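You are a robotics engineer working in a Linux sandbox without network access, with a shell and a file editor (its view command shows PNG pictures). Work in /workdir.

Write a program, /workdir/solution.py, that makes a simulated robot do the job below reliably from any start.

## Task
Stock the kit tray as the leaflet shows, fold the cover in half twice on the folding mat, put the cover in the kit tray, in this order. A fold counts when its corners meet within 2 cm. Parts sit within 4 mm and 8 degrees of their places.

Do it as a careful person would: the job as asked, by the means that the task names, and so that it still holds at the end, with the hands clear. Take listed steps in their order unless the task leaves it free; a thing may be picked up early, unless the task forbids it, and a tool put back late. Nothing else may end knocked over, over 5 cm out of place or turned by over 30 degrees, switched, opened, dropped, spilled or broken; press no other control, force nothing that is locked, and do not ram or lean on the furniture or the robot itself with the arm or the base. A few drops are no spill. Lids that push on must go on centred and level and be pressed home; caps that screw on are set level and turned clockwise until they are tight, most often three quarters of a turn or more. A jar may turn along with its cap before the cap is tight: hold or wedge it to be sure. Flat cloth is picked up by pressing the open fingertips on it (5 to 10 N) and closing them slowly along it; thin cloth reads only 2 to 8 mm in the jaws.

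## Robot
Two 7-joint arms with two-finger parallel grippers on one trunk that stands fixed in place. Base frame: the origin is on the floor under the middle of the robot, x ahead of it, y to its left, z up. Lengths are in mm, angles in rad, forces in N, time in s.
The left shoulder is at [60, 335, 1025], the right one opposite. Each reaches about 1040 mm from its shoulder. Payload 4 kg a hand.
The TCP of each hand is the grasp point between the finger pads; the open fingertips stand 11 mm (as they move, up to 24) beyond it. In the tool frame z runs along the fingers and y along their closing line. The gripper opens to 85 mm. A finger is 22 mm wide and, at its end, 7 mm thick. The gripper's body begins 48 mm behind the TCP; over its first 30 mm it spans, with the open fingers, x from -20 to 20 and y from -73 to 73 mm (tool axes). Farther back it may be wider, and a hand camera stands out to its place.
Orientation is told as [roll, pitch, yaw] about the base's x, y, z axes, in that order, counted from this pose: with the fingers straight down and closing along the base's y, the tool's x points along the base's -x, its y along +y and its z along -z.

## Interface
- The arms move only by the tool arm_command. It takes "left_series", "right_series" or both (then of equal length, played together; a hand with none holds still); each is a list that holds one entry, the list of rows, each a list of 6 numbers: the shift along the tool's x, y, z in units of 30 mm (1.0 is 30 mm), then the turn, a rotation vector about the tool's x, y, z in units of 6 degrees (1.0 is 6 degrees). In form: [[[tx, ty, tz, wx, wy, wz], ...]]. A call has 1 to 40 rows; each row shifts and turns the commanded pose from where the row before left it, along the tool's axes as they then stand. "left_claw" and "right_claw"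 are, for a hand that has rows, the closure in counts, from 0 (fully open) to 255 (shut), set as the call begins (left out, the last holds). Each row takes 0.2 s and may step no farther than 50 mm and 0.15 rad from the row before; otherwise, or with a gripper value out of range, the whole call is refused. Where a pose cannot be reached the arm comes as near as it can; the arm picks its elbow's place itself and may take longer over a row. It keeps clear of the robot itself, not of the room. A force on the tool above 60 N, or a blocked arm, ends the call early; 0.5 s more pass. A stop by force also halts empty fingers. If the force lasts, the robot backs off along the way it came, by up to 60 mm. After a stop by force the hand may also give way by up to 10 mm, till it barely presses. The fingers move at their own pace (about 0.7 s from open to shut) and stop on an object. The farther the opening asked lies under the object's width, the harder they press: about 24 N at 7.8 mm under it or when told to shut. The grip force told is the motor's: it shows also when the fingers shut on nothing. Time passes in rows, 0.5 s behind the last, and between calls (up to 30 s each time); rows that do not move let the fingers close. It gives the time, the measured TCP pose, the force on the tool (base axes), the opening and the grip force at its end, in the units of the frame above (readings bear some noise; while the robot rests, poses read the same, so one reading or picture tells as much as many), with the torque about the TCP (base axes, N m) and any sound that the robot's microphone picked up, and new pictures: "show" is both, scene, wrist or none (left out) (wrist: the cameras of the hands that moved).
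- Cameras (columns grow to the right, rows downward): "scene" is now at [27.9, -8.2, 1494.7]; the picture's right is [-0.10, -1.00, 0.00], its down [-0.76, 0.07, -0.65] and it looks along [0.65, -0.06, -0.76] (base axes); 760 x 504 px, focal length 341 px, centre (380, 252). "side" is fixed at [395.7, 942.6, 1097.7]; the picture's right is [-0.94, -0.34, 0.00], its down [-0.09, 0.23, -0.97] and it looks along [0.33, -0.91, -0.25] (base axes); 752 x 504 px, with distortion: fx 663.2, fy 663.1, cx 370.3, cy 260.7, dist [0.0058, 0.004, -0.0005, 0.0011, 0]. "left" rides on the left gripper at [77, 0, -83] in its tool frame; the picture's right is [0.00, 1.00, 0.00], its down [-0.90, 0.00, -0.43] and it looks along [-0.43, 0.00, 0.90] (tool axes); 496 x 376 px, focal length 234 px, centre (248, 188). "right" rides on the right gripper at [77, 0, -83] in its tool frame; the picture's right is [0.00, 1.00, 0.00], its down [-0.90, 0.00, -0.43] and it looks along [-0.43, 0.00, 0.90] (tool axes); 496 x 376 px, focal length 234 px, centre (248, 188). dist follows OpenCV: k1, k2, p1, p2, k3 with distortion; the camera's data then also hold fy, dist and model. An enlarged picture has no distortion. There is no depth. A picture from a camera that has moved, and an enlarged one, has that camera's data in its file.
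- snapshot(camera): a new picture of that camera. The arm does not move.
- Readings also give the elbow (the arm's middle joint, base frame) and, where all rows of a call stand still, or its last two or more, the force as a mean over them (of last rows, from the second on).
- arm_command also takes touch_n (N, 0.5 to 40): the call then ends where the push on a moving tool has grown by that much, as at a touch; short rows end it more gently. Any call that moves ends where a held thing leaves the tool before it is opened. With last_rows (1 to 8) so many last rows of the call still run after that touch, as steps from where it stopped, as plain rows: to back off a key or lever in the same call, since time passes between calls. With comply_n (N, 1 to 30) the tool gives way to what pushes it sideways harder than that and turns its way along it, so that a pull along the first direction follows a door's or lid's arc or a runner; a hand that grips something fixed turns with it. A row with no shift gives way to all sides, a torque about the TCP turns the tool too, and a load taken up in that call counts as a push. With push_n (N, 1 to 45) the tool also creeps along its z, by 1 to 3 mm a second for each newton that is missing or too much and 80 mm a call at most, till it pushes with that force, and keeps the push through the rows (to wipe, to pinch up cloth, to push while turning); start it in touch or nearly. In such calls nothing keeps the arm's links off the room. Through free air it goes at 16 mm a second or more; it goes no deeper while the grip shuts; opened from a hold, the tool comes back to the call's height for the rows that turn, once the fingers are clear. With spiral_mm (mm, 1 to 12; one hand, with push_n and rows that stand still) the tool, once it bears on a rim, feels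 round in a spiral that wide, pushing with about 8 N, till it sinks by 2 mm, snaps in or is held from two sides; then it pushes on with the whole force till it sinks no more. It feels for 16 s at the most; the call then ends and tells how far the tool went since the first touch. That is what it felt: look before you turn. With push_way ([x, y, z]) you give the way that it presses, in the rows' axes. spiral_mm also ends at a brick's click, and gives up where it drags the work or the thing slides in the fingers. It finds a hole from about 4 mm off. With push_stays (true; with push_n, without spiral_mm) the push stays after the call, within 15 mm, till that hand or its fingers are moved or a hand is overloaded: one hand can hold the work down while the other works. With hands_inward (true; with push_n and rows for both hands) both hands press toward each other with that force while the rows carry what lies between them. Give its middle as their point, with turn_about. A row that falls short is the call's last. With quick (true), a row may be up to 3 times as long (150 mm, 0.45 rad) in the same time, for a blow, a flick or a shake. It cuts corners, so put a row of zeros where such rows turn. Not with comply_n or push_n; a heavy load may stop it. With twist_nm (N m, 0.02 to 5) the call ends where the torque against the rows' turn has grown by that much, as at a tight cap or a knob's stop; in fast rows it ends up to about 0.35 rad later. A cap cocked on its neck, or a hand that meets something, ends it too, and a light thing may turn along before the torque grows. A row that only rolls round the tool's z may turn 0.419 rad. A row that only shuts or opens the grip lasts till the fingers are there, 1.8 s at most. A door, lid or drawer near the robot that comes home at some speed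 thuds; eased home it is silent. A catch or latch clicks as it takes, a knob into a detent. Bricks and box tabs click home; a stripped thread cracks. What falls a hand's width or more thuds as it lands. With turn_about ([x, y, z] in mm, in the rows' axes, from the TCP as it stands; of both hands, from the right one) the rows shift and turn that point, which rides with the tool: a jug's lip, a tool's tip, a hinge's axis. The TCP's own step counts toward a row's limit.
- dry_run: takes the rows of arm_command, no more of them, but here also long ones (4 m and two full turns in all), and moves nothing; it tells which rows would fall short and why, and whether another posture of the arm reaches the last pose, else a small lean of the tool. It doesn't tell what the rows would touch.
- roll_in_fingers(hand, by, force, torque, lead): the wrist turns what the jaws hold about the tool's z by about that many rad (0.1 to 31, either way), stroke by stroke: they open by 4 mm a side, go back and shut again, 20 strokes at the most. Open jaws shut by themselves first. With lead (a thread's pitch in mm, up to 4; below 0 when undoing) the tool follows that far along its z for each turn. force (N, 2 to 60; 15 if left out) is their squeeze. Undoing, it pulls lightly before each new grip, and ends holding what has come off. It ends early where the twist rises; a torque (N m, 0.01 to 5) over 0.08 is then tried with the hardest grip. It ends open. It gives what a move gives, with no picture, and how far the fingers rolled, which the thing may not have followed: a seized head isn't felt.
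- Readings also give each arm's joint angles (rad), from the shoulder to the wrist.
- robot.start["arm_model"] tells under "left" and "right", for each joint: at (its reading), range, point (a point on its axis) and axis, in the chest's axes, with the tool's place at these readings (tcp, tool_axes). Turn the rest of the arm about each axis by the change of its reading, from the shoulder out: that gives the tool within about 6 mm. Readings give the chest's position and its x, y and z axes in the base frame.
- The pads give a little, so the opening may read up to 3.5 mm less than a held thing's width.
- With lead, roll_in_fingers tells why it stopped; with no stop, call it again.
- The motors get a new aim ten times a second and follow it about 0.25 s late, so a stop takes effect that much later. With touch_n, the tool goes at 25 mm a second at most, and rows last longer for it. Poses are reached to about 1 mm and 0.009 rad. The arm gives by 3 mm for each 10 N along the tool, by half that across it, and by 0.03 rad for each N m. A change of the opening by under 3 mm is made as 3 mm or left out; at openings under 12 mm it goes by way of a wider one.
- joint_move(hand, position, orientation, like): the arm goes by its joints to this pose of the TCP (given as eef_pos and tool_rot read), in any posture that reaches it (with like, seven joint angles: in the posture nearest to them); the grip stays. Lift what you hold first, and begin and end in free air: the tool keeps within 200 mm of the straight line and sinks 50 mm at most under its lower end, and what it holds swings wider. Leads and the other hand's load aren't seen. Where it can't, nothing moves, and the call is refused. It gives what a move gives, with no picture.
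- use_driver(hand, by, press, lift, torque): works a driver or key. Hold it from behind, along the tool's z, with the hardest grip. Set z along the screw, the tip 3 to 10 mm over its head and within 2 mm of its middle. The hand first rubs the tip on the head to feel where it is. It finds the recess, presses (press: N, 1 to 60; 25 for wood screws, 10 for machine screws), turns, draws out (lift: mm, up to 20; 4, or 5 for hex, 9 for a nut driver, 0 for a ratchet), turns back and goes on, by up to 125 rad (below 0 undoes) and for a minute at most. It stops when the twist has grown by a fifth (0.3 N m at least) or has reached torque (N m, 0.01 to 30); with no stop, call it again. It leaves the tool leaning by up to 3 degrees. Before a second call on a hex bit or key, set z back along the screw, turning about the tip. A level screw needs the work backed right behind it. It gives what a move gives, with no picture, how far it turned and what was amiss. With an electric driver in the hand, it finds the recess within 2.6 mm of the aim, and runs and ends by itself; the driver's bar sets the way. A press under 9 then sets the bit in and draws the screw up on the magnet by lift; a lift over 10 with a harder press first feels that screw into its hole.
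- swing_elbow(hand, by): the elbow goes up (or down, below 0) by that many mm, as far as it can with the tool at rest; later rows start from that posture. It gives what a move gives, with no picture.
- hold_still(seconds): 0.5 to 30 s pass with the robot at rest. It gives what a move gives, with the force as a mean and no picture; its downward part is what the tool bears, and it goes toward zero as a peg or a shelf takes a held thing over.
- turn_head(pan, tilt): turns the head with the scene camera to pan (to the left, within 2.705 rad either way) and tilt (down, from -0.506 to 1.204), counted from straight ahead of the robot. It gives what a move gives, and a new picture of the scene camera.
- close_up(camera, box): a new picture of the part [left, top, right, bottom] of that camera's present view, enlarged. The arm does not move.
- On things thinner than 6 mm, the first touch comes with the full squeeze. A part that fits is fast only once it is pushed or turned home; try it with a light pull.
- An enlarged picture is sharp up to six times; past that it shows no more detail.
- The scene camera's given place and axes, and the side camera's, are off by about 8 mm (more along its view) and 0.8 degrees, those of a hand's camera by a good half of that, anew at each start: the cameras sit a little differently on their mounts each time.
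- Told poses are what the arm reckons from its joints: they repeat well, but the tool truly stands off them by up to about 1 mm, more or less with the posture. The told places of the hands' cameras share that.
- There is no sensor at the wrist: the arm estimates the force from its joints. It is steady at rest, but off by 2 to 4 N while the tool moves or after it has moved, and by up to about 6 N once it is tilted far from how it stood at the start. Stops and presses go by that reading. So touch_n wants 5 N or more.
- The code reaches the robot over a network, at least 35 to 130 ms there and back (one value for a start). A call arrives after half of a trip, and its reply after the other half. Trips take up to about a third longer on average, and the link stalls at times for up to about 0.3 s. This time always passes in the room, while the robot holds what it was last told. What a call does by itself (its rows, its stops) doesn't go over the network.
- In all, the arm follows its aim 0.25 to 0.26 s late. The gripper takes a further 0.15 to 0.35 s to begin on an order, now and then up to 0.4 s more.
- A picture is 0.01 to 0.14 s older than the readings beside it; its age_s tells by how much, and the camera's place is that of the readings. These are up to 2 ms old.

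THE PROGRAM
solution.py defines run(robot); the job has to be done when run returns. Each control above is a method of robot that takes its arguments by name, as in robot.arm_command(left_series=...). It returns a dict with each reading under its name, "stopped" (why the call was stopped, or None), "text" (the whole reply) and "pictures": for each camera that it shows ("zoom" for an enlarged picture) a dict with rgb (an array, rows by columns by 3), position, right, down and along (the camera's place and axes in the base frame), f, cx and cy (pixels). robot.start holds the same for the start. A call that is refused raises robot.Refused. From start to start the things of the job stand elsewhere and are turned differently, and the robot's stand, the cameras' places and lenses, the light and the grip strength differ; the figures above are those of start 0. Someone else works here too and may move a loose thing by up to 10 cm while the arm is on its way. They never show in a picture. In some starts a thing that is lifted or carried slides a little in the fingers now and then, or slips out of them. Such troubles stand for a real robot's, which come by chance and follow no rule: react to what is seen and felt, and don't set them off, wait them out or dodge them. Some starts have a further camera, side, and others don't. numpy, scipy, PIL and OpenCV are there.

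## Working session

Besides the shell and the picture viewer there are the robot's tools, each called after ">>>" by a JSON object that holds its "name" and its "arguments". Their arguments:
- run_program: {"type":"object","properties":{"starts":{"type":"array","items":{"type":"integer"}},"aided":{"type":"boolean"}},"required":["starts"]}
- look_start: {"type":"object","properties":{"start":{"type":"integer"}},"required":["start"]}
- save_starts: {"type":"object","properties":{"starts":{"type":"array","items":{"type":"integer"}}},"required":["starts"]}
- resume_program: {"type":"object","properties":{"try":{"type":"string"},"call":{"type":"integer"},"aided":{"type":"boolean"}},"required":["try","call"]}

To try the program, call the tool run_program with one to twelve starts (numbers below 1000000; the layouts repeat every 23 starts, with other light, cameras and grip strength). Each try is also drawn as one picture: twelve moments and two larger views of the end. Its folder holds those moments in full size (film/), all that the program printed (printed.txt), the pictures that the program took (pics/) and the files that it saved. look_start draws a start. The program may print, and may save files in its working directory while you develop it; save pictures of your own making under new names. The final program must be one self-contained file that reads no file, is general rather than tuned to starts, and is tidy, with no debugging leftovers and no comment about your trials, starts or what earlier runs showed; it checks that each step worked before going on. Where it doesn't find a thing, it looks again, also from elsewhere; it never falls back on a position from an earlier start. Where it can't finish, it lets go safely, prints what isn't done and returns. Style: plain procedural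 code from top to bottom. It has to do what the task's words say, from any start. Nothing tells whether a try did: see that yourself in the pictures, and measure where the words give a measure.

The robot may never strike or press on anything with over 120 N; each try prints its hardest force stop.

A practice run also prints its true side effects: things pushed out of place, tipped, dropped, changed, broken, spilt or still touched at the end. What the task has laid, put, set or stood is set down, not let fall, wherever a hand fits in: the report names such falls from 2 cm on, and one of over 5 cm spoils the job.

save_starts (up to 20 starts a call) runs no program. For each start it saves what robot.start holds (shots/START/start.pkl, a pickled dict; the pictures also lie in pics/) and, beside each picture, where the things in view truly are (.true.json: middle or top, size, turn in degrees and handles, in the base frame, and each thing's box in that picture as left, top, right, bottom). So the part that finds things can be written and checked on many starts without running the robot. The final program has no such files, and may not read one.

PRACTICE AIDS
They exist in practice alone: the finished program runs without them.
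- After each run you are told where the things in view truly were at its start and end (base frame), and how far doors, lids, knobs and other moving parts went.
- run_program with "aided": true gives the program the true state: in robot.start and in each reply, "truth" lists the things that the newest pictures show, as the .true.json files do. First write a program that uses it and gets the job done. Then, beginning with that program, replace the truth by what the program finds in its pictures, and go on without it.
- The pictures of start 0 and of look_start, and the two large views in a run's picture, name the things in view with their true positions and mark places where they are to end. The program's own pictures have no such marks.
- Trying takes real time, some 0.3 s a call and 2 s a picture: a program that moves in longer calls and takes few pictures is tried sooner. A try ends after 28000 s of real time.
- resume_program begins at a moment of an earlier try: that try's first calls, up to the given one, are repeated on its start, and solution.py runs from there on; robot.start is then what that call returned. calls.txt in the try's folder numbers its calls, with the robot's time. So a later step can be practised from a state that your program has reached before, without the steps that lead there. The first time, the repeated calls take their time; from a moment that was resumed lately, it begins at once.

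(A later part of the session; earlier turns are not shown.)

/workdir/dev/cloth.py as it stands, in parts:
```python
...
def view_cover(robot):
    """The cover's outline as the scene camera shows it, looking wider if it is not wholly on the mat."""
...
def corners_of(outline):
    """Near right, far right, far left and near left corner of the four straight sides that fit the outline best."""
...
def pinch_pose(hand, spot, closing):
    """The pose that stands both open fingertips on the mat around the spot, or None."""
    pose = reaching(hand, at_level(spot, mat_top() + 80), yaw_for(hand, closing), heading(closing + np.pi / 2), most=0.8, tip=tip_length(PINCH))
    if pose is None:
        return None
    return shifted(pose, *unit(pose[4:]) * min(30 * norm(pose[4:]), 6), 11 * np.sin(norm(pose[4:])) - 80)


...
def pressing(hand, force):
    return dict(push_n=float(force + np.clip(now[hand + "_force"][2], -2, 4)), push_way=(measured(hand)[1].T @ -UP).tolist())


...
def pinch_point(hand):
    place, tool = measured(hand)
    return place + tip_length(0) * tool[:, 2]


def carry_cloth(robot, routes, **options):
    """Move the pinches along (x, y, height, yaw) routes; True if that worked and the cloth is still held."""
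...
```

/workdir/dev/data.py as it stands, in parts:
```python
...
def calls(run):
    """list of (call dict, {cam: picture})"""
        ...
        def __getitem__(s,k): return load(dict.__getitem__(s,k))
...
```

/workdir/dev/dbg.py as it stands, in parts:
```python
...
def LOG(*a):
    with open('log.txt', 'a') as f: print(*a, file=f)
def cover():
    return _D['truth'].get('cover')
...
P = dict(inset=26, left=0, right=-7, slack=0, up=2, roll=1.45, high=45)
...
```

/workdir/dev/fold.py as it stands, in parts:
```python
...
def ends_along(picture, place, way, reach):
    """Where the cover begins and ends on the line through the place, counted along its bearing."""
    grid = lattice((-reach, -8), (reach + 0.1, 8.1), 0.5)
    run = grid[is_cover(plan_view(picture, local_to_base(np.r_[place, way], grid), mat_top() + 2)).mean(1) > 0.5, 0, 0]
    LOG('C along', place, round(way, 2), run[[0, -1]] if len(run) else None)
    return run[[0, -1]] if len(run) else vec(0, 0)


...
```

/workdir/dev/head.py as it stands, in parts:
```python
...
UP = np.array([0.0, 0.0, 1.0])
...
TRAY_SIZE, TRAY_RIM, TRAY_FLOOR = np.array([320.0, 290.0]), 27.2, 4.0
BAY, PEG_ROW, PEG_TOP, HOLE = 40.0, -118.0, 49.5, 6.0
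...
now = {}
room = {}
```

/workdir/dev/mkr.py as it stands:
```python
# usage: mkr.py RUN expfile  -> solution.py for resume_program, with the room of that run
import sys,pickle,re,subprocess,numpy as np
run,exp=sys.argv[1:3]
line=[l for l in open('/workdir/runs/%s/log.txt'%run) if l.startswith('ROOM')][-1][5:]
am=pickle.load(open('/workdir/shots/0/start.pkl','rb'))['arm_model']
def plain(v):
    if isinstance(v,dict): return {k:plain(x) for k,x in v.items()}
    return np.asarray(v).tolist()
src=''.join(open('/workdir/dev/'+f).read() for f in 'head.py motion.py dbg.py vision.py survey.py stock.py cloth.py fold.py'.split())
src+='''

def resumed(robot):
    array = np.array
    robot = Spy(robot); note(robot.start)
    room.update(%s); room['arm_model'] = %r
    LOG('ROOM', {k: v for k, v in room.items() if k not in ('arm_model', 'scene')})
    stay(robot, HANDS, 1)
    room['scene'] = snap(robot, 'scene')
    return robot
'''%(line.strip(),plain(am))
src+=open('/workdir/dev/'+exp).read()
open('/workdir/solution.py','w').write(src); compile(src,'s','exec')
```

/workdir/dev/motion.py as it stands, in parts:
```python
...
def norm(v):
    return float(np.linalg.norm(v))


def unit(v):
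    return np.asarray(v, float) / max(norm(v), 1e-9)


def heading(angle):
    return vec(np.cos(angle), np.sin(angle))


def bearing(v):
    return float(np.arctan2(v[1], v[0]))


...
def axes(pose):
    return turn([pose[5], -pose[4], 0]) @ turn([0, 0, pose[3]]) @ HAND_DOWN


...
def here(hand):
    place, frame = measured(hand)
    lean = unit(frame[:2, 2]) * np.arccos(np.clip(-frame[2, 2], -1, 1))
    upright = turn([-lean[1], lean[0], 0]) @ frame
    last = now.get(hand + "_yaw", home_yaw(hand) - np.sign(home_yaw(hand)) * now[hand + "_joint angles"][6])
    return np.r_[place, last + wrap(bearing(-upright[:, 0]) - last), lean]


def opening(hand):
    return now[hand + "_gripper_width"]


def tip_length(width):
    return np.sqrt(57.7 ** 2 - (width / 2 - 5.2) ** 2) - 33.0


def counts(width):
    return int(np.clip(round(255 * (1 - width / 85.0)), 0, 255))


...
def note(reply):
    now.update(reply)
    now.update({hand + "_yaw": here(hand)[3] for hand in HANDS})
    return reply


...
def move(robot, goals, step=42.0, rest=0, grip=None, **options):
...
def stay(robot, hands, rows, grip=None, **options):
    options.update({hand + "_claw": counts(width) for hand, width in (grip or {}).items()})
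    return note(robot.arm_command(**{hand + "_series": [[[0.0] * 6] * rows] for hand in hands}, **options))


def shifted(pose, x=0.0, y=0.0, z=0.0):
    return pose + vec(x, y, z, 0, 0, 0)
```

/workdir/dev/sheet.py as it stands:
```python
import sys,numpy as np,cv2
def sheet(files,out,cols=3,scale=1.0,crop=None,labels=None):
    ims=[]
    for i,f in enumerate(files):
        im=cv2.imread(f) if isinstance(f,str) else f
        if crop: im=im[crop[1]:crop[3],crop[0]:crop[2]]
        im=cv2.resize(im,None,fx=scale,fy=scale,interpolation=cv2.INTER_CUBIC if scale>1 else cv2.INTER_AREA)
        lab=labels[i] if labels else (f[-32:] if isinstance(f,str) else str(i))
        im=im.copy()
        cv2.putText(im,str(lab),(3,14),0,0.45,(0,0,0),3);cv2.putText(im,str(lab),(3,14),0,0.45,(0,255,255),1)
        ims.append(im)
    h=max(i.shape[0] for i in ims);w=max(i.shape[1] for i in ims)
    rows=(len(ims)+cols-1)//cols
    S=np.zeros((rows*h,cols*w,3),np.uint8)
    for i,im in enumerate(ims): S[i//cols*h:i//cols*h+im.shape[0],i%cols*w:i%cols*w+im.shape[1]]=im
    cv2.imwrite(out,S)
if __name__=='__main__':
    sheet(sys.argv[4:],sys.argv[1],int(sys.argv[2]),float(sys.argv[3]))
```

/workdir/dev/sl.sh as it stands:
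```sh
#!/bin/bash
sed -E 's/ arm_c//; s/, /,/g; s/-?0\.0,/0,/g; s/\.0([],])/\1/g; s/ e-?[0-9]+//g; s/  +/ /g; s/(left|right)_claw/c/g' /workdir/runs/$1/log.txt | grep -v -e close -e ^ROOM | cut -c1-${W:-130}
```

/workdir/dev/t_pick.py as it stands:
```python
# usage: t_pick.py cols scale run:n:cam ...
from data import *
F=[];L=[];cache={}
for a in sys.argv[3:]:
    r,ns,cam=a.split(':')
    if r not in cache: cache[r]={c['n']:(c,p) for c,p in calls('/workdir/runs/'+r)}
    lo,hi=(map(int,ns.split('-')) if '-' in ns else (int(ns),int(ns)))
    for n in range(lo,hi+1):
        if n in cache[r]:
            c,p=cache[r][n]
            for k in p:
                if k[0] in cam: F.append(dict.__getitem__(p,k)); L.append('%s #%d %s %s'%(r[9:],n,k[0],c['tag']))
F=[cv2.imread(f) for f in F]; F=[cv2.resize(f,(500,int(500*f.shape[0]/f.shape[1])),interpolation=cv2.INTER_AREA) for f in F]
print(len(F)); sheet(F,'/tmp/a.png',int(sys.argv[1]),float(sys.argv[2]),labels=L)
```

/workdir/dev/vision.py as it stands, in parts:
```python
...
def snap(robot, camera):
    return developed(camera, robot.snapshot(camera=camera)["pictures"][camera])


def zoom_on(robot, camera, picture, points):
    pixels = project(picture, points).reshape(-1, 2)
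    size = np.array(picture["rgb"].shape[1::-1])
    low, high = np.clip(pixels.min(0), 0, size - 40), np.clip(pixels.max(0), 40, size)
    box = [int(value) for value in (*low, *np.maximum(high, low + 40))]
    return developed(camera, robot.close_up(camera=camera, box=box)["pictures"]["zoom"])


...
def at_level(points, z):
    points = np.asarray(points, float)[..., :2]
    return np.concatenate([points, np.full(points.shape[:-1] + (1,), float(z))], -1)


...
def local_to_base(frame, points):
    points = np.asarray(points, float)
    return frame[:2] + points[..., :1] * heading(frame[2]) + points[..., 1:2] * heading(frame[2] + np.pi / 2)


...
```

View /tmp/a.png

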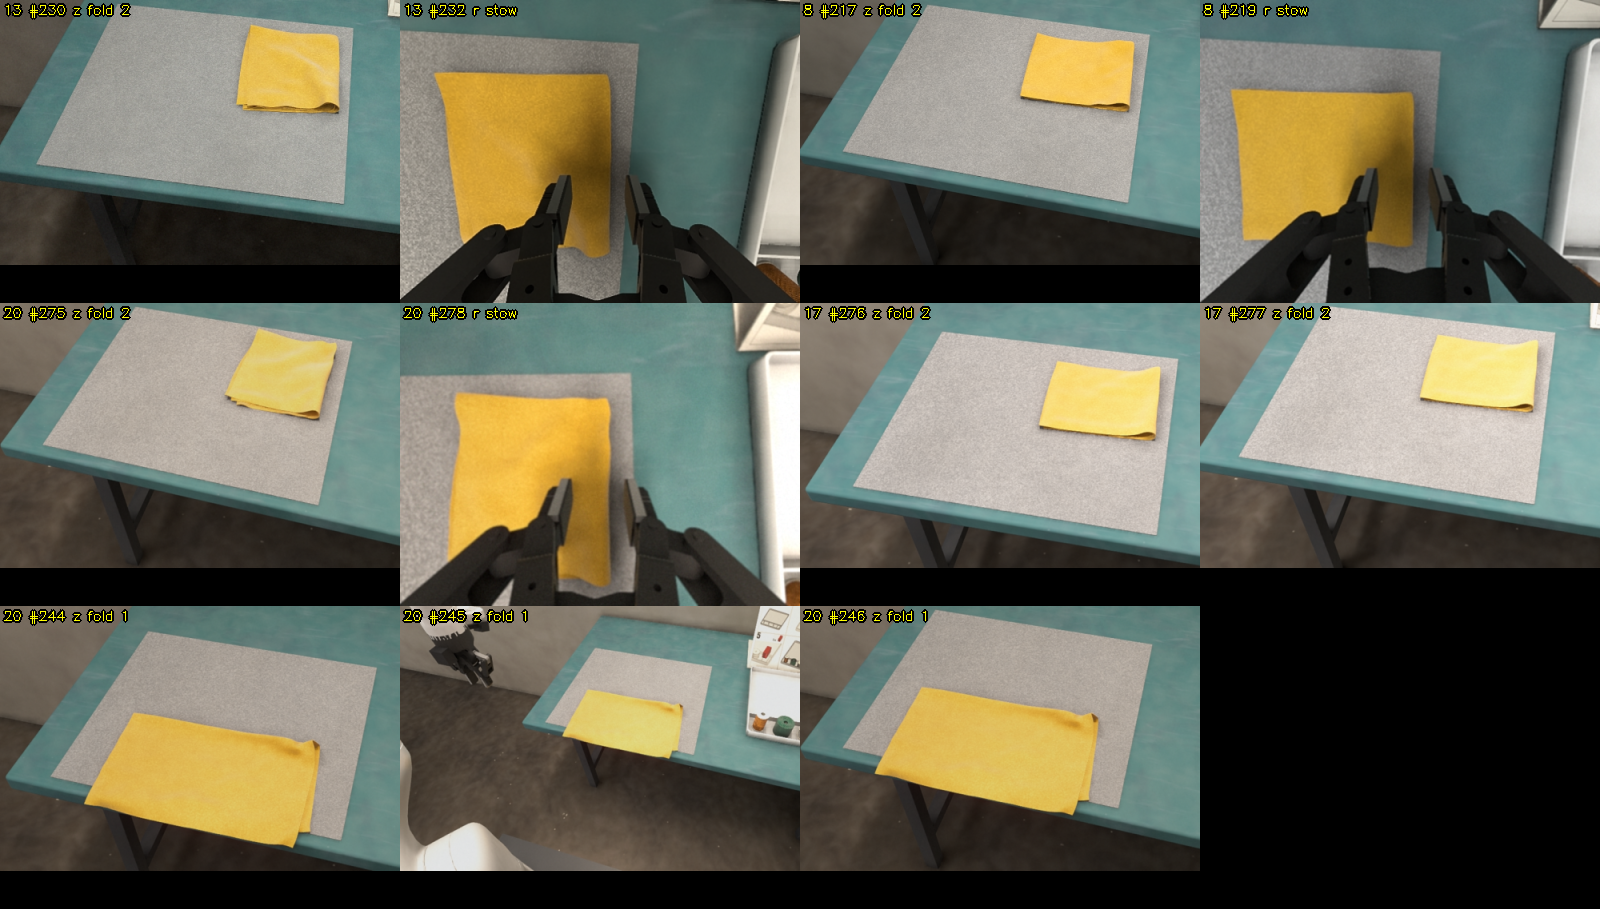

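```bash
cd /workdir/dev; cat data.py cam.py; python - <<'E'
from data import *
import cv2
for r,n,row in (('032_start13',232,185),('032_start8',219,175),('032_start20',278,185),('032_start2',239,170)):
    for c,p in calls('/workdir/runs/'+r):
        if c['n']==n:
            im=cv2.blur(cv2.imread(dict.__getitem__(p,'right'))[...,::-1].astype(np.float32),(3,3))
            line=im[row+15,236:290:4]
            print(r,[(int(a[0]),round(float((a[0]-a[2])/(a[0]+a[2]+10)),2)) for a in line])
E
```

```text
import json,glob,sys,cv2,numpy as np
sys.path.insert(0,'/workdir/dev')
from cam import load
from sheet import sheet
np.set_printoptions(precision=2,suppress=True,linewidth=200)
def calls(run):
    """list of (call dict, {cam: picture})"""
    out=[]; files=sorted(glob.glob(run+'/pics/*.png')); nums=sorted({f.split('/')[-1][:3] for f in files})
    C=[json.loads(l) for l in open(run+'/calls.jsonl')]
    if len(nums)==len(C)+1: C=[{'n':0,'tag':'start','truth':None}]+C
    assert len(nums)==len(C),(len(nums),len(C))
    class L(dict):
        def __getitem__(s,k): return load(dict.__getitem__(s,k))
    return [(c,L({f.split('_')[-1][:-4]:f for f in files if f.split('/')[-1][:3]==n})) for c,n in zip(C,nums)]
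def env(*files):
    g={}
    for f in files: exec(compile(open('/workdir/dev/'+f).read(),f,'exec'),g)
    return g
M={0:192,1:142,6:192,9:292,11:192,14:192,22:242,2:192,3:192,4:192,5:192,7:242,8:242,10:292,12:242,13:192,15:192,16:92,17:242,18:192,19:192,20:292,21:292}
import numpy as np, cv2, json, pickle, glob
def load(path):
    p=json.load(open(path.replace('.png','.json')))
    for k in ('position','right','down','along'): p[k]=np.array(p[k],float)
    p['rgb']=cv2.imread(path)[:,:,::-1].copy()
    return p
def proj(p,X):
    d=np.asarray(X,float)-p['position']
    z=d@p['along']
    return np.stack([p['cx']+p['f']*(d@p['right'])/z,p['cy']+p['f']*(d@p['down'])/z],-1)
def ray(p,uv):
    uv=np.asarray(uv,float)
    return p['along']+((uv[...,:1]-p['cx'])*p['right']+(uv[...,1:]-p['cy'])*p['down'])/p['f']
def onz(p,uv,z):
    d=ray(p,uv); return p['position']+d*((z-p['position'][2])/d[...,2:])
032_start13 [(92, 0.69), (90, 0.69), (88, 0.7), (94, 0.68), (94, 0.68), (94, 0.66), (90, 0.48), (59, 0.08), (65, 0.07), (70, 0.07), (72, 0.07), (73, 0.07), (63, 0.01), (45, -0.14)]
032_start8 [(109, 0.62), (99, 0.62), (96, 0.62), (96, 0.63), (97, 0.62), (102, 0.62), (109, 0.61), (100, 0.37), (59, 0.01), (65, 0.02), (72, 0.02), (81, 0.02), (81, 0.02), (83, -0.01)]
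032_start20 [(181, 0.62), (182, 0.62), (191, 0.63), (193, 0.63), (198, 0.63), (205, 0.6), (156, 0.31), (117, 0.08), (123, 0.08), (133, 0.07), (138, 0.08), (144, 0.07), (153, 0.07), (137, 0.03)]
032_start2 [(130, 0.63), (130, 0.64), (124, 0.65), (128, 0.63), (128, 0.64), (135, 0.61), (72, 0.2), (68, 0.07), (77, 0.06), (92, 0.06), (94, 0.06), (109, 0.05), (103, 0.04), (67, -0.12)]
```

```bash
cd /workdir
cat > dev/x18.py <<'E'
def gather_edge(robot, place, outward):
    jaws, tilt = P['bite'] + 6, P['tilt']
    pose = pinch_pose("right", place - (jaws / 2 - 6) * outward, bearing(outward))
    move(robot, {"right": shifted(pose, z=90)}, rest=2, grip={"right": jaws})
    off = ends_along(snap(robot, "right"), place + 35 * heading(bearing(outward) + np.pi / 2), bearing(outward), 30)[1]
    pose = shifted(pose, *outward * off)
    tip = pose[:3] + tip_length(jaws) * axes(pose)[:, 2]
    pose[4:] -= tilt * outward
    pose[:3] = tip - tip_length(jaws) * axes(pose)[:, 2] + UP * tilt * jaws / 2
    move(robot, {"right": [shifted(pose, z=30), shifted(pose, z=9)]})
    press = pressing("right", P['force'])
    rows = [np.r_[axes(pose).T @ np.r_[-outward * jaws / 8, 0] / 30, 0, 0, 0].tolist(), [0.0] * 6]
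    for part in (0.75, 0.5, 0.25, 0):
        if now["right_force"][2] < press["push_n"] - 3:
            stay(robot, ["right"], 7, **press)
        robot.close_up(camera='right', box=[168, 160, 328, 280])
        note(robot.arm_command(right_series=[rows], right_claw=counts(jaws * part), **press))
    stay(robot, ["right"], 2, **press)
    robot.close_up(camera='right', box=[168, 160, 328, 280])
    return opening("right") > 2

def Z(robot, tag):
    p = pinch_point('right')
    zoom_on(robot, 'scene', room['scene'], at_level([p[:2] + d for d in ((-120, -60), (-120, 220), (100, 220), (100, -60))], 742))
    o = np.array(cover()['own_corners'])
    D = np.linalg.norm(o[:, None] - o, axis=-1)[np.triu_indices(4, 1)]
    LOG('C', tag, round(opening('right'), 1), p.round(), (o - np.r_[p[:2], 742]).round().astype(int).tolist(), np.sort(D).astype(int).tolist())

def run(robot):
    robot = resumed(robot); P.update(bite=BITE, tilt=TILT, force=9)
    corners = corners_of(view_cover(robot)); fold = corners[:2].mean(0); length = 207
    gather_edge(robot, fold, unit(fold - corners[2:].mean(0))); Z(robot, 'gathered')
    p = here('right')
    move(robot, {'right': shifted(p, z=12)}, step=5); Z(robot, 'lift')
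    move(robot, {'right': shifted(p, y=-50, z=12)}, step=10); Z(robot, 'low')
    rim, end, high = TRAY_SIZE[1] / 2, 2 - length / 2, 42
    route = [(*local_to_base(room["tray"], (BAY + 4, y)), height, room["tray"][2] - np.pi)
             for y, height in ((rim + 50, high), (rim - 30, high), (rim - 110, 25), (end + 20, 16), (end, 14))]
    carry_cloth(robot, {"right": route[:1]}, step=15); Z(robot, 'high')
    carry_cloth(robot, {"right": route[1:]}, step=15); Z(robot, 'end')
    stay(robot, ["right"], 3, grip={"right": 26}); Z(robot, 'open')
BITE, TILT = 46, 0.05
E
python dev/mkr.py 032_start8 x18.py
```

```text
(no output)
```

>>> {"name": "resume_program", "arguments": {"try": "032_start8", "call": 217, "aided": true}}

```text
start 8: the program ran to its end; ended at 376 s after 28 calls; force stops 0; side effects: wkit cover is still touched; picture: runs/033_start8/film.png
truly, at the start (base frame, mm): thread spool middle [565.0, -279.0, 773.0], turned 65.0 degrees; webbing coil middle [562.0, -105.0, 752.0], turned -144.0 degrees; piping reel middle [553.0, -194.0, 752.0], turned -44.0 degrees; webbing coil middle [578.0, -536.0, 752.0], turned -160.0 degrees; piping reel middle [670.0, -79.0, 752.0], turned 112.0 degrees; tack box middle [560.0, -443.0, 762.0], turned 119.0 degrees; cover middle [686.0, 298.0, 765.0], its own corners [[780.0, 302.0, 743.0], [683.0, 206.0, 743.0], [707.0, 258.0, 782.0], [669.0, 453.0, 743.0]], 24% lying open; folding mat top [718.0, 242.0, 742.0], turned -90.0 degrees; kit tray top [818.0, -298.0, 744.0], turned -90.0 degrees; kit tray middle [778.0, -298.0, 765.0], turned -90.0 degrees
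truly, at the end (base frame, mm): thread spool middle [661.0, -190.0, 777.0], turned 68.0 degrees; webbing coil middle [660.0, -262.0, 756.0], turned -150.0 degrees; piping reel middle [660.0, -333.0, 756.0], turned -49.0 degrees; webbing coil middle [661.0, -261.0, 781.0], turned -157.0 degrees; piping reel middle [661.0, -334.0, 781.0], turned 116.0 degrees; tack box middle [660.0, -406.0, 766.0], turned 90.0 degrees; cover middle [806.0, -326.0, 750.0], its own corners [[711.0, -244.0, 755.0], [715.0, -232.0, 747.0], [717.0, -233.0, 749.0], [715.0, -237.0, 749.0]], 24% lying open; folding mat top [718.0, 242.0, 742.0], turned -90.0 degrees; kit tray top [818.0, -298.0, 744.0], turned -90.0 degrees; kit tray middle [778.0, -298.0, 765.0], turned -90.0 degrees; leaflet middle [1064.0, -321.0, 873.0], turned -87.0 degrees
```

```bash
cd /workdir; W=170 dev/sl.sh 033_start8 | grep -E '^(==|C| !)'; cd dev;  python t_pick.py 4 0.8 033_start8:5-200:z
```

```text
C along [828.97 18.08] -1.51 [-30. 1.5]
C gathered 4.5 [802. 57. 749.] [[-110,156,10],[-108,152,1],[-104,159,2],[-106,158,2]] [2,6,8,9,10,10]
C lift 3.8 [797. 61. 751.] [[-105,155,10],[-103,148,1],[-98,158,2],[-101,157,2]] [3,9,9,11,11,11]
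C low 3.8 [802. 7. 762.] [[-106,156,11],[-106,161,3],[-102,166,5],[-104,162,4]] [2,4,6,9,9,12]
C high 3.8 [ 823. -103. 783.] [[-115,142,11],[-116,148,3],[-112,152,5],[-114,149,4]] [2,3,6,9,10,12]
C end 3.8 [ 822. -400. 758.] [[-111,156,13],[-107,168,6],[-105,166,7],[-107,163,7]] [3,3,5,10,13,14]
C open 25.9 [ 822. -401. 758.] [[-111,157,13],[-107,169,5],[-105,168,7],[-107,164,7]] [3,4,5,10,13,14]
11
```

View /tmp/a.png

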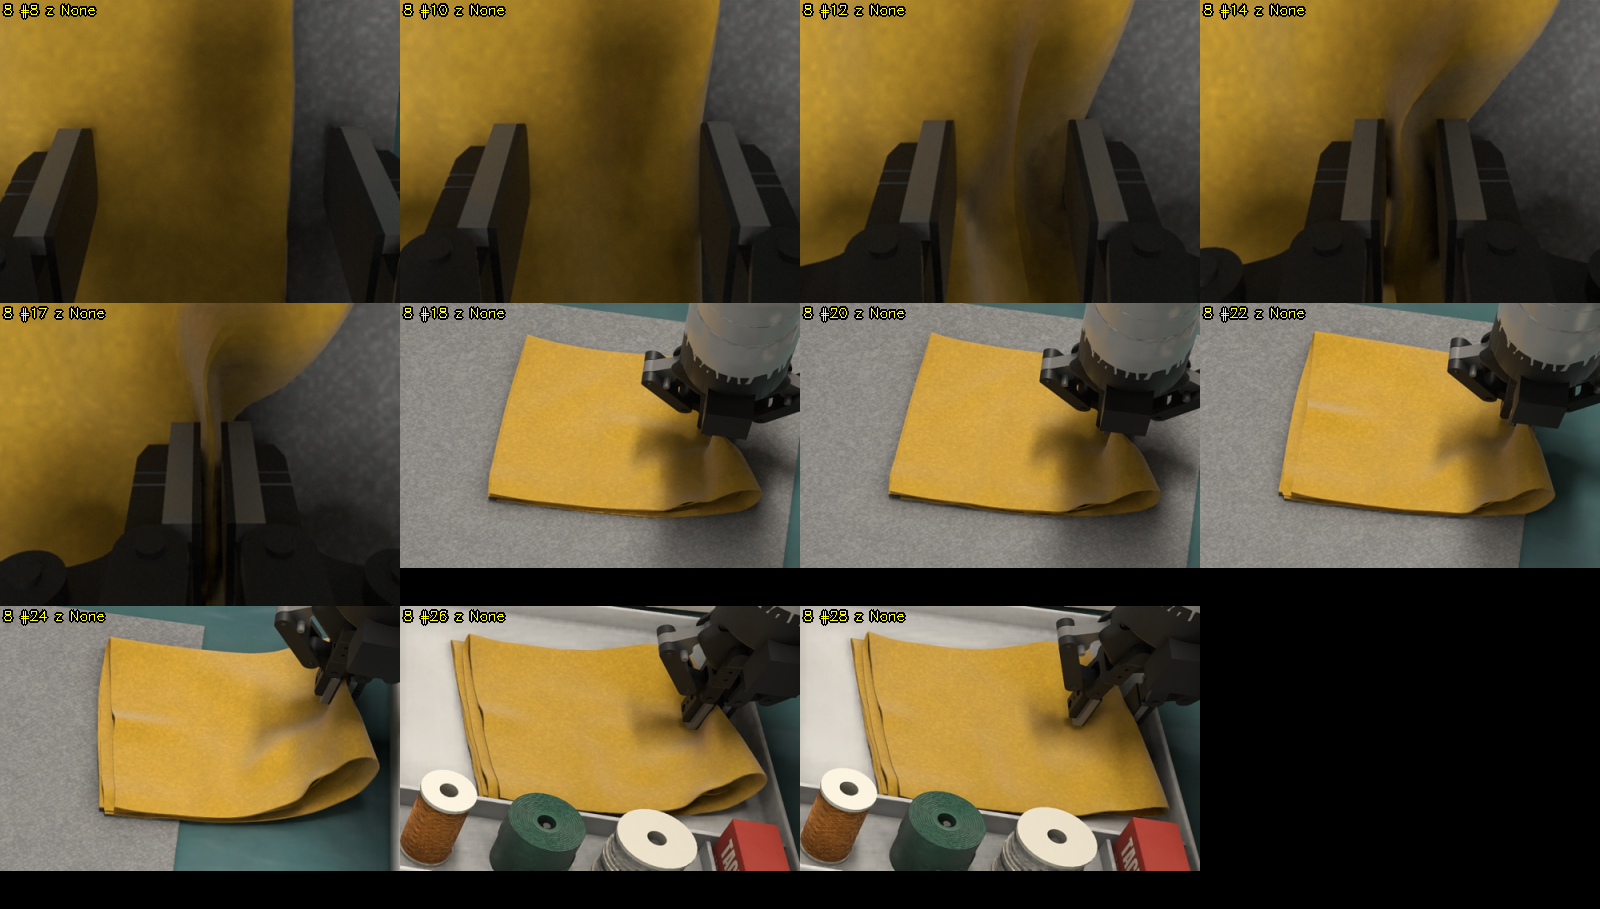

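```bash
cd /workdir; sed -i 's/^BITE, TILT = .*/BITE, TILT = 62, 0.05/; s/fold = corners\[:2\].mean(0);/fold = corners[:2].mean(0); fold[0] = corners[:, 0].mean() - 8;/' dev/x18.py; python dev/mkr.py 032_start8 x18.py
```

```text
(no output)
```

>>> {"name": "resume_program", "arguments": {"try": "032_start8", "call": 217, "aided": true}}

```text
start 8: the program ran to its end; ended at 376 s after 28 calls; force stops 0; side effects: wkit cover is still touched; picture: runs/034_start8/film.png
truly, at the start (base frame, mm): thread spool middle [565.0, -279.0, 773.0], turned 65.0 degrees; webbing coil middle [562.0, -105.0, 752.0], turned -144.0 degrees; piping reel middle [553.0, -194.0, 752.0], turned -44.0 degrees; webbing coil middle [578.0, -536.0, 752.0], turned -160.0 degrees; piping reel middle [670.0, -79.0, 752.0], turned 112.0 degrees; tack box middle [560.0, -443.0, 762.0], turned 119.0 degrees; cover middle [686.0, 298.0, 765.0], its own corners [[780.0, 302.0, 743.0], [683.0, 206.0, 743.0], [707.0, 258.0, 782.0], [669.0, 453.0, 743.0]], 24% lying open; folding mat top [718.0, 242.0, 742.0], turned -90.0 degrees; kit tray top [818.0, -298.0, 744.0], turned -90.0 degrees; kit tray middle [778.0, -298.0, 765.0], turned -90.0 degrees
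truly, at the end (base frame, mm): thread spool middle [661.0, -190.0, 777.0], turned 68.0 degrees; webbing coil middle [660.0, -262.0, 756.0], turned -150.0 degrees; piping reel middle [660.0, -333.0, 756.0], turned -49.0 degrees; webbing coil middle [661.0, -261.0, 781.0], turned -157.0 degrees; piping reel middle [661.0, -334.0, 781.0], turned 116.0 degrees; tack box middle [660.0, -406.0, 766.0], turned 90.0 degrees; cover middle [811.0, -324.0, 751.0], its own corners [[714.0, -260.0, 753.0], [717.0, -224.0, 753.0], [718.0, -239.0, 749.0], [716.0, -243.0, 748.0]], 25% lying open; folding mat top [718.0, 242.0, 742.0], turned -90.0 degrees; kit tray top [818.0, -298.0, 744.0], turned -90.0 degrees; kit tray middle [778.0, -298.0, 765.0], turned -90.0 degrees; leaflet middle [1064.0, -321.0, 873.0], turned -87.0 degrees
```

```bash
cd /workdir; sed -i 's/^BITE, TILT = .*/BITE, TILT = 52, 0.0/' dev/x18.py; python dev/mkr.py 032_start8 x18.py
```

```text
(no output)
```

>>> {"name": "resume_program", "arguments": {"try": "032_start8", "call": 217, "aided": true}}

```text
start 8: the program ran to its end; ended at 377 s after 28 calls; force stops 0; side effects: wkit cover is still touched; picture: runs/035_start8/film.png
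truly, at the start (base frame, mm): thread spool middle [565.0, -279.0, 773.0], turned 65.0 degrees; webbing coil middle [562.0, -105.0, 752.0], turned -144.0 degrees; piping reel middle [553.0, -194.0, 752.0], turned -44.0 degrees; webbing coil middle [578.0, -536.0, 752.0], turned -160.0 degrees; piping reel middle [670.0, -79.0, 752.0], turned 112.0 degrees; tack box middle [560.0, -443.0, 762.0], turned 119.0 degrees; cover middle [686.0, 298.0, 765.0], its own corners [[780.0, 302.0, 743.0], [683.0, 206.0, 743.0], [707.0, 258.0, 782.0], [669.0, 453.0, 743.0]], 24% lying open; folding mat top [718.0, 242.0, 742.0], turned -90.0 degrees; kit tray top [818.0, -298.0, 744.0], turned -90.0 degrees; kit tray middle [778.0, -298.0, 765.0], turned -90.0 degrees
truly, at the end (base frame, mm): thread spool middle [661.0, -190.0, 777.0], turned 68.0 degrees; webbing coil middle [660.0, -262.0, 756.0], turned -150.0 degrees; piping reel middle [660.0, -333.0, 756.0], turned -49.0 degrees; webbing coil middle [661.0, -261.0, 781.0], turned -157.0 degrees; piping reel middle [661.0, -334.0, 781.0], turned 116.0 degrees; tack box middle [660.0, -406.0, 766.0], turned 90.0 degrees; cover middle [820.0, -335.0, 753.0], its own corners [[732.0, -244.0, 755.0], [741.0, -239.0, 746.0], [741.0, -239.0, 748.0], [736.0, -243.0, 746.0]], 22% lying open; folding mat top [718.0, 242.0, 742.0], turned -90.0 degrees; kit tray top [818.0, -298.0, 744.0], turned -90.0 degrees; kit tray middle [778.0, -298.0, 765.0], turned -90.0 degrees; leaflet middle [1064.0, -321.0, 873.0], turned -87.0 degrees
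```

```bash
cd /workdir; for r in 034 035; do W=170 dev/sl.sh ${r}_start8 | grep -E '^(==|C| !)'; done; cd dev;  python t_pick.py 4 0.8 034_start8:14-200:z 035_start8:14-200:z
```

```text
C along [814.45 15.65] -1.58 [-30. 0.5]
C gathered 9.4 [788. 75. 747.] [[-96,139,10],[-93,135,1],[-89,142,2],[-92,140,2]] [3,5,8,9,10,11]
C lift 9.4 [786. 77. 750.] [[-94,138,10],[-91,133,1],[-87,141,2],[-90,139,2]] [3,6,9,9,10,11]
C low 9.4 [789. 25. 759.] [[-97,146,12],[-95,154,3],[-90,158,5],[-92,155,4]] [3,3,6,12,13,15]
C high 9.4 [ 823. -104. 785.] [[-115,124,13],[-115,151,7],[-112,143,6],[-113,139,6]] [4,8,12,16,20,27]
C end 9.4 [ 824. -400. 757.] [[-110,140,11],[-107,176,12],[-106,161,7],[-108,156,6]] [5,15,16,20,21,36]
C open 26.2 [ 824. -400. 757.] [[-110,140,11],[-107,176,11],[-106,161,7],[-108,157,6]] [4,15,17,19,21,36]
C along [814.48 15.74] -1.58 [-30. 0.5]
C gathered 6.6 [789. 65. 750.] [[-97,150,10],[-95,145,1],[-90,152,2],[-93,151,2]] [3,6,8,9,10,10]
C lift 4.9 [786. 67. 753.] [[-94,149,10],[-91,143,1],[-87,151,1],[-90,150,2]] [3,7,8,9,11,11]
C low 3.8 [789. 16. 760.] [[-86,157,10],[-84,152,1],[-79,159,2],[-81,158,2]] [2,6,8,9,10,10]
C high 3.8 [ 822. -104. 784.] [[-104,138,11],[-102,132,1],[-98,141,2],[-100,139,2]] [2,7,9,9,11,11]
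C end 4.5 [ 823. -400. 759.] [[-91,156,14],[-82,161,5],[-82,161,6],[-87,157,5]] [1,6,6,9,13,13]
C open 26.2 [ 824. -401. 758.] [[-92,157,13],[-83,162,4],[-83,162,6],[-88,158,4]] [2,6,6,9,12,13]
16
```

View /tmp/a.png

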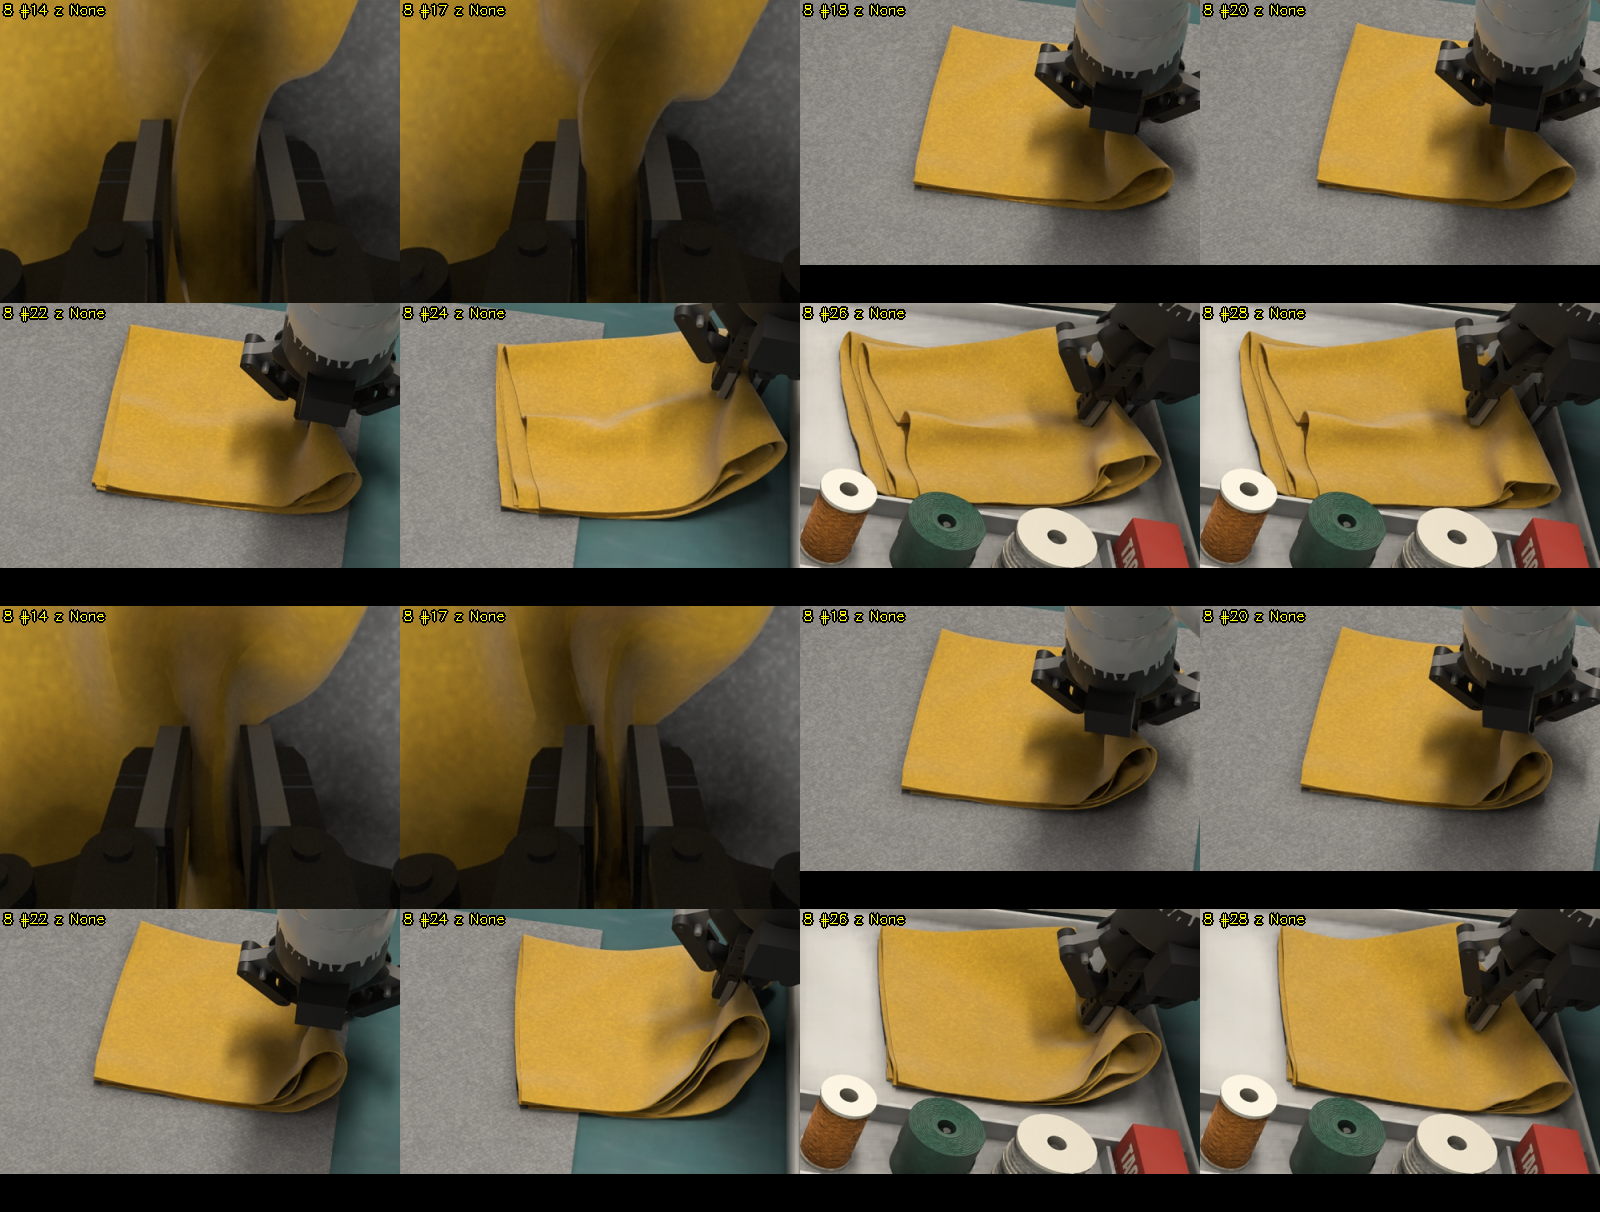

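```bash
cd /workdir; for s in 2 13 8 17 10; do echo "## $s"; W=135 dev/sl.sh 032_start$s | grep -B3 -A22 '== fold 1' | grep -v -e 'stops so' -e quad -e 'push_n=[0-9.]* |' -e 'c=147' -e 'c=165' -e '==' -e 'reach' | grep -e cover -e along -e 'c=255' | head -10| cut -c1-112; done
```

```text
## 2
C along [719. 351.74] -0.11 [-171. 180.5]
C along [682.31 11.5 ] -0.11 [-177. 180.5]
 cover [[554,408,744],[513,0,750],[859,-42,747],[894,357,743]] 0.99 754.0
#195 344.6 4 push_n=7.9 c=255 |l [728,364.9,767.2] r[0,0,-1.68] F[0.1,-1.5,7.7] w2.3
 cover [[574,412,744],[513,7,750],[858,-42,747],[884,365,743]] 0.95 757.0
#198 350.9 4 push_n=7.5 c=255 |r [685,-1.9,767.7] r[0.01,0,-1.69] F[-0.4,0.3,8.2] w2.3
 cover [[572,409,744],[532,1,750],[843,-45,747],[884,365,743]] 0.92 757.0
 cover [[732,386,778],[678,-15,785],[688,-24,779],[735,380,788]] 0.07 957.0
 cover [[432,400,688],[430,-7,694],[437,-15,687],[439,394,697]] 0.07 866.0
 cover [[469,396,746],[478,-9,747],[477,-19,736],[472,393,743]] 0.49 767.0
## 13
C along [719.24 269.05] 0.01 [-206. 211.5]
C along [720.06 -7.63] 0.01 [-207. 210.5]
#189 308.1 4 push_n=7.7 c=255 |l [723.4,283,767.7] r[0,0,1.58] F[1.9,1.7,8] w2.4
 cover [[513,-42,747],[929,-37,749],[906,313,758],[534,312,743]] 0.95 758.0
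 cover [[513,-42,746],[929,-37,749],[906,313,758],[534,312,743]] 0.95 758.0
#192 318.2 4 push_n=7.6 c=255 |r [725.6,-20.6,768.3] r[-0.01,-0.16,1.58] F[2.7,-1.6,7.5] w3.2
 cover [[532,-50,746],[915,-40,749],[905,312,759],[533,307,743]] 0.92 759.0
 cover [[725,-47,782],[740,-37,784],[744,311,790],[723,305,785]] 0.08 992.0
 cover [[437,10,661],[471,20,663],[461,368,664],[447,361,658]] 0.1 868.0
 cover [[477,9,749],[478,15,745],[478,370,736],[475,363,740]] 0.49 773.0
## 8
C along [695.86 373.4 ] -0.02 [-173. 180.]
C along [693.95 37.36] -0.02 [-171.5 185.5]
#176 263.2 4 push_n=8.0 c=255 |l [702.2,387.3,767.8] r[0.01,0,-1.58] F[1.6,0.3,7.3] w2.4
 cover [[543,422,743],[528,9,743],[873,1,756],[848,411,758]] 0.95 758.0
#179 268.7 4 push_n=9.1 c=255 |r [704,24.9,769.4] r[0,0.12,-1.58] F[-0.4,1.5,9.1] w2.4
 cover [[542,419,743],[547,7,743],[861,-5,753],[848,411,758]] 0.91 758.0
 cover [[710,410,781],[703,12,784],[721,-1,784],[729,406,799]] 0.11 959.0
 cover [[449,446,689],[450,42,693],[460,31,693],[470,442,707]] 0.11 867.0
 cover [[473,449,740],[481,39,741],[482,27,739],[481,445,730]] 0.49 771.0
 cover [[473,449,740],[481,39,740],[482,27,738],[483,445,729]] 0.5 758.0
## 17
C along [695.89 382.63] -0.0 [-175.5 181. ]
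C along [698.81 46.95] -0.0 [-178.5 176.5]
#236 403.5 4 push_n=8.5 c=255 |l [700.2,396.7,767.5] r[0.01,0,-1.57] F[-1.4,-1.1,8.7] w2.4
 cover [[868,10,759],[862,419,743],[541,430,743],[522,12,743]] 0.95 759.0
#239 413.3 4 push_n=10.1 c=255 |r [699.8,35.1,768.6] r[0,0.18,-1.57] F[-2,-0.4,10.5] w2.4
 cover [[853,6,757],[862,418,743],[541,427,743],[541,9,743]] 0.92 758.0
 cover [[717,7,790],[700,416,783],[699,425,785],[710,10,786]] 0.1 961.0
 cover [[451,30,701],[440,440,690],[440,448,691],[448,32,698]] 0.1 870.0
 cover [[485,26,740],[476,441,733],[475,447,735],[479,30,739]] 0.47 774.0
 cover [[485,26,740],[476,441,733],[475,447,734],[479,31,738]] 0.49 758.0
## 10
C along [693.5 425.49] 0.03 [-175.5 180.5]
C along [706.13 90.15] 0.03 [-178.5 174. ]
 cover [[519,461,743],[533,44,743],[862,60,760],[868,467,755]] 0.97 760.0
#342 569.5 4 push_n=9.5 c=255 |l [698.4,440.5,767.7] r[-0.01,-0.01,1.6] F[1.6,-1.5,9.4] w2.8
 cover [[539,469,743],[532,51,743],[863,60,760],[855,471,755]] 0.94 760.0
#345 579.6 4 push_n=8.0 c=255 |r [707.5,74.3,768.6] r[0,-0.36,1.6] F[0,-2.4,8.5] w4.0
 cover [[538,467,743],[550,50,743],[849,56,760],[855,471,755]] 0.9 760.0
 cover [[697,469,783],[699,56,784],[714,53,792],[706,465,784]] 0.11 957.0
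 cover [[446,498,692],[430,85,697],[463,83,707],[456,495,693]] 0.12 870.0
 cover [[480,498,730],[478,83,737],[481,77,738],[483,495,727]] 0.48 772.0
```

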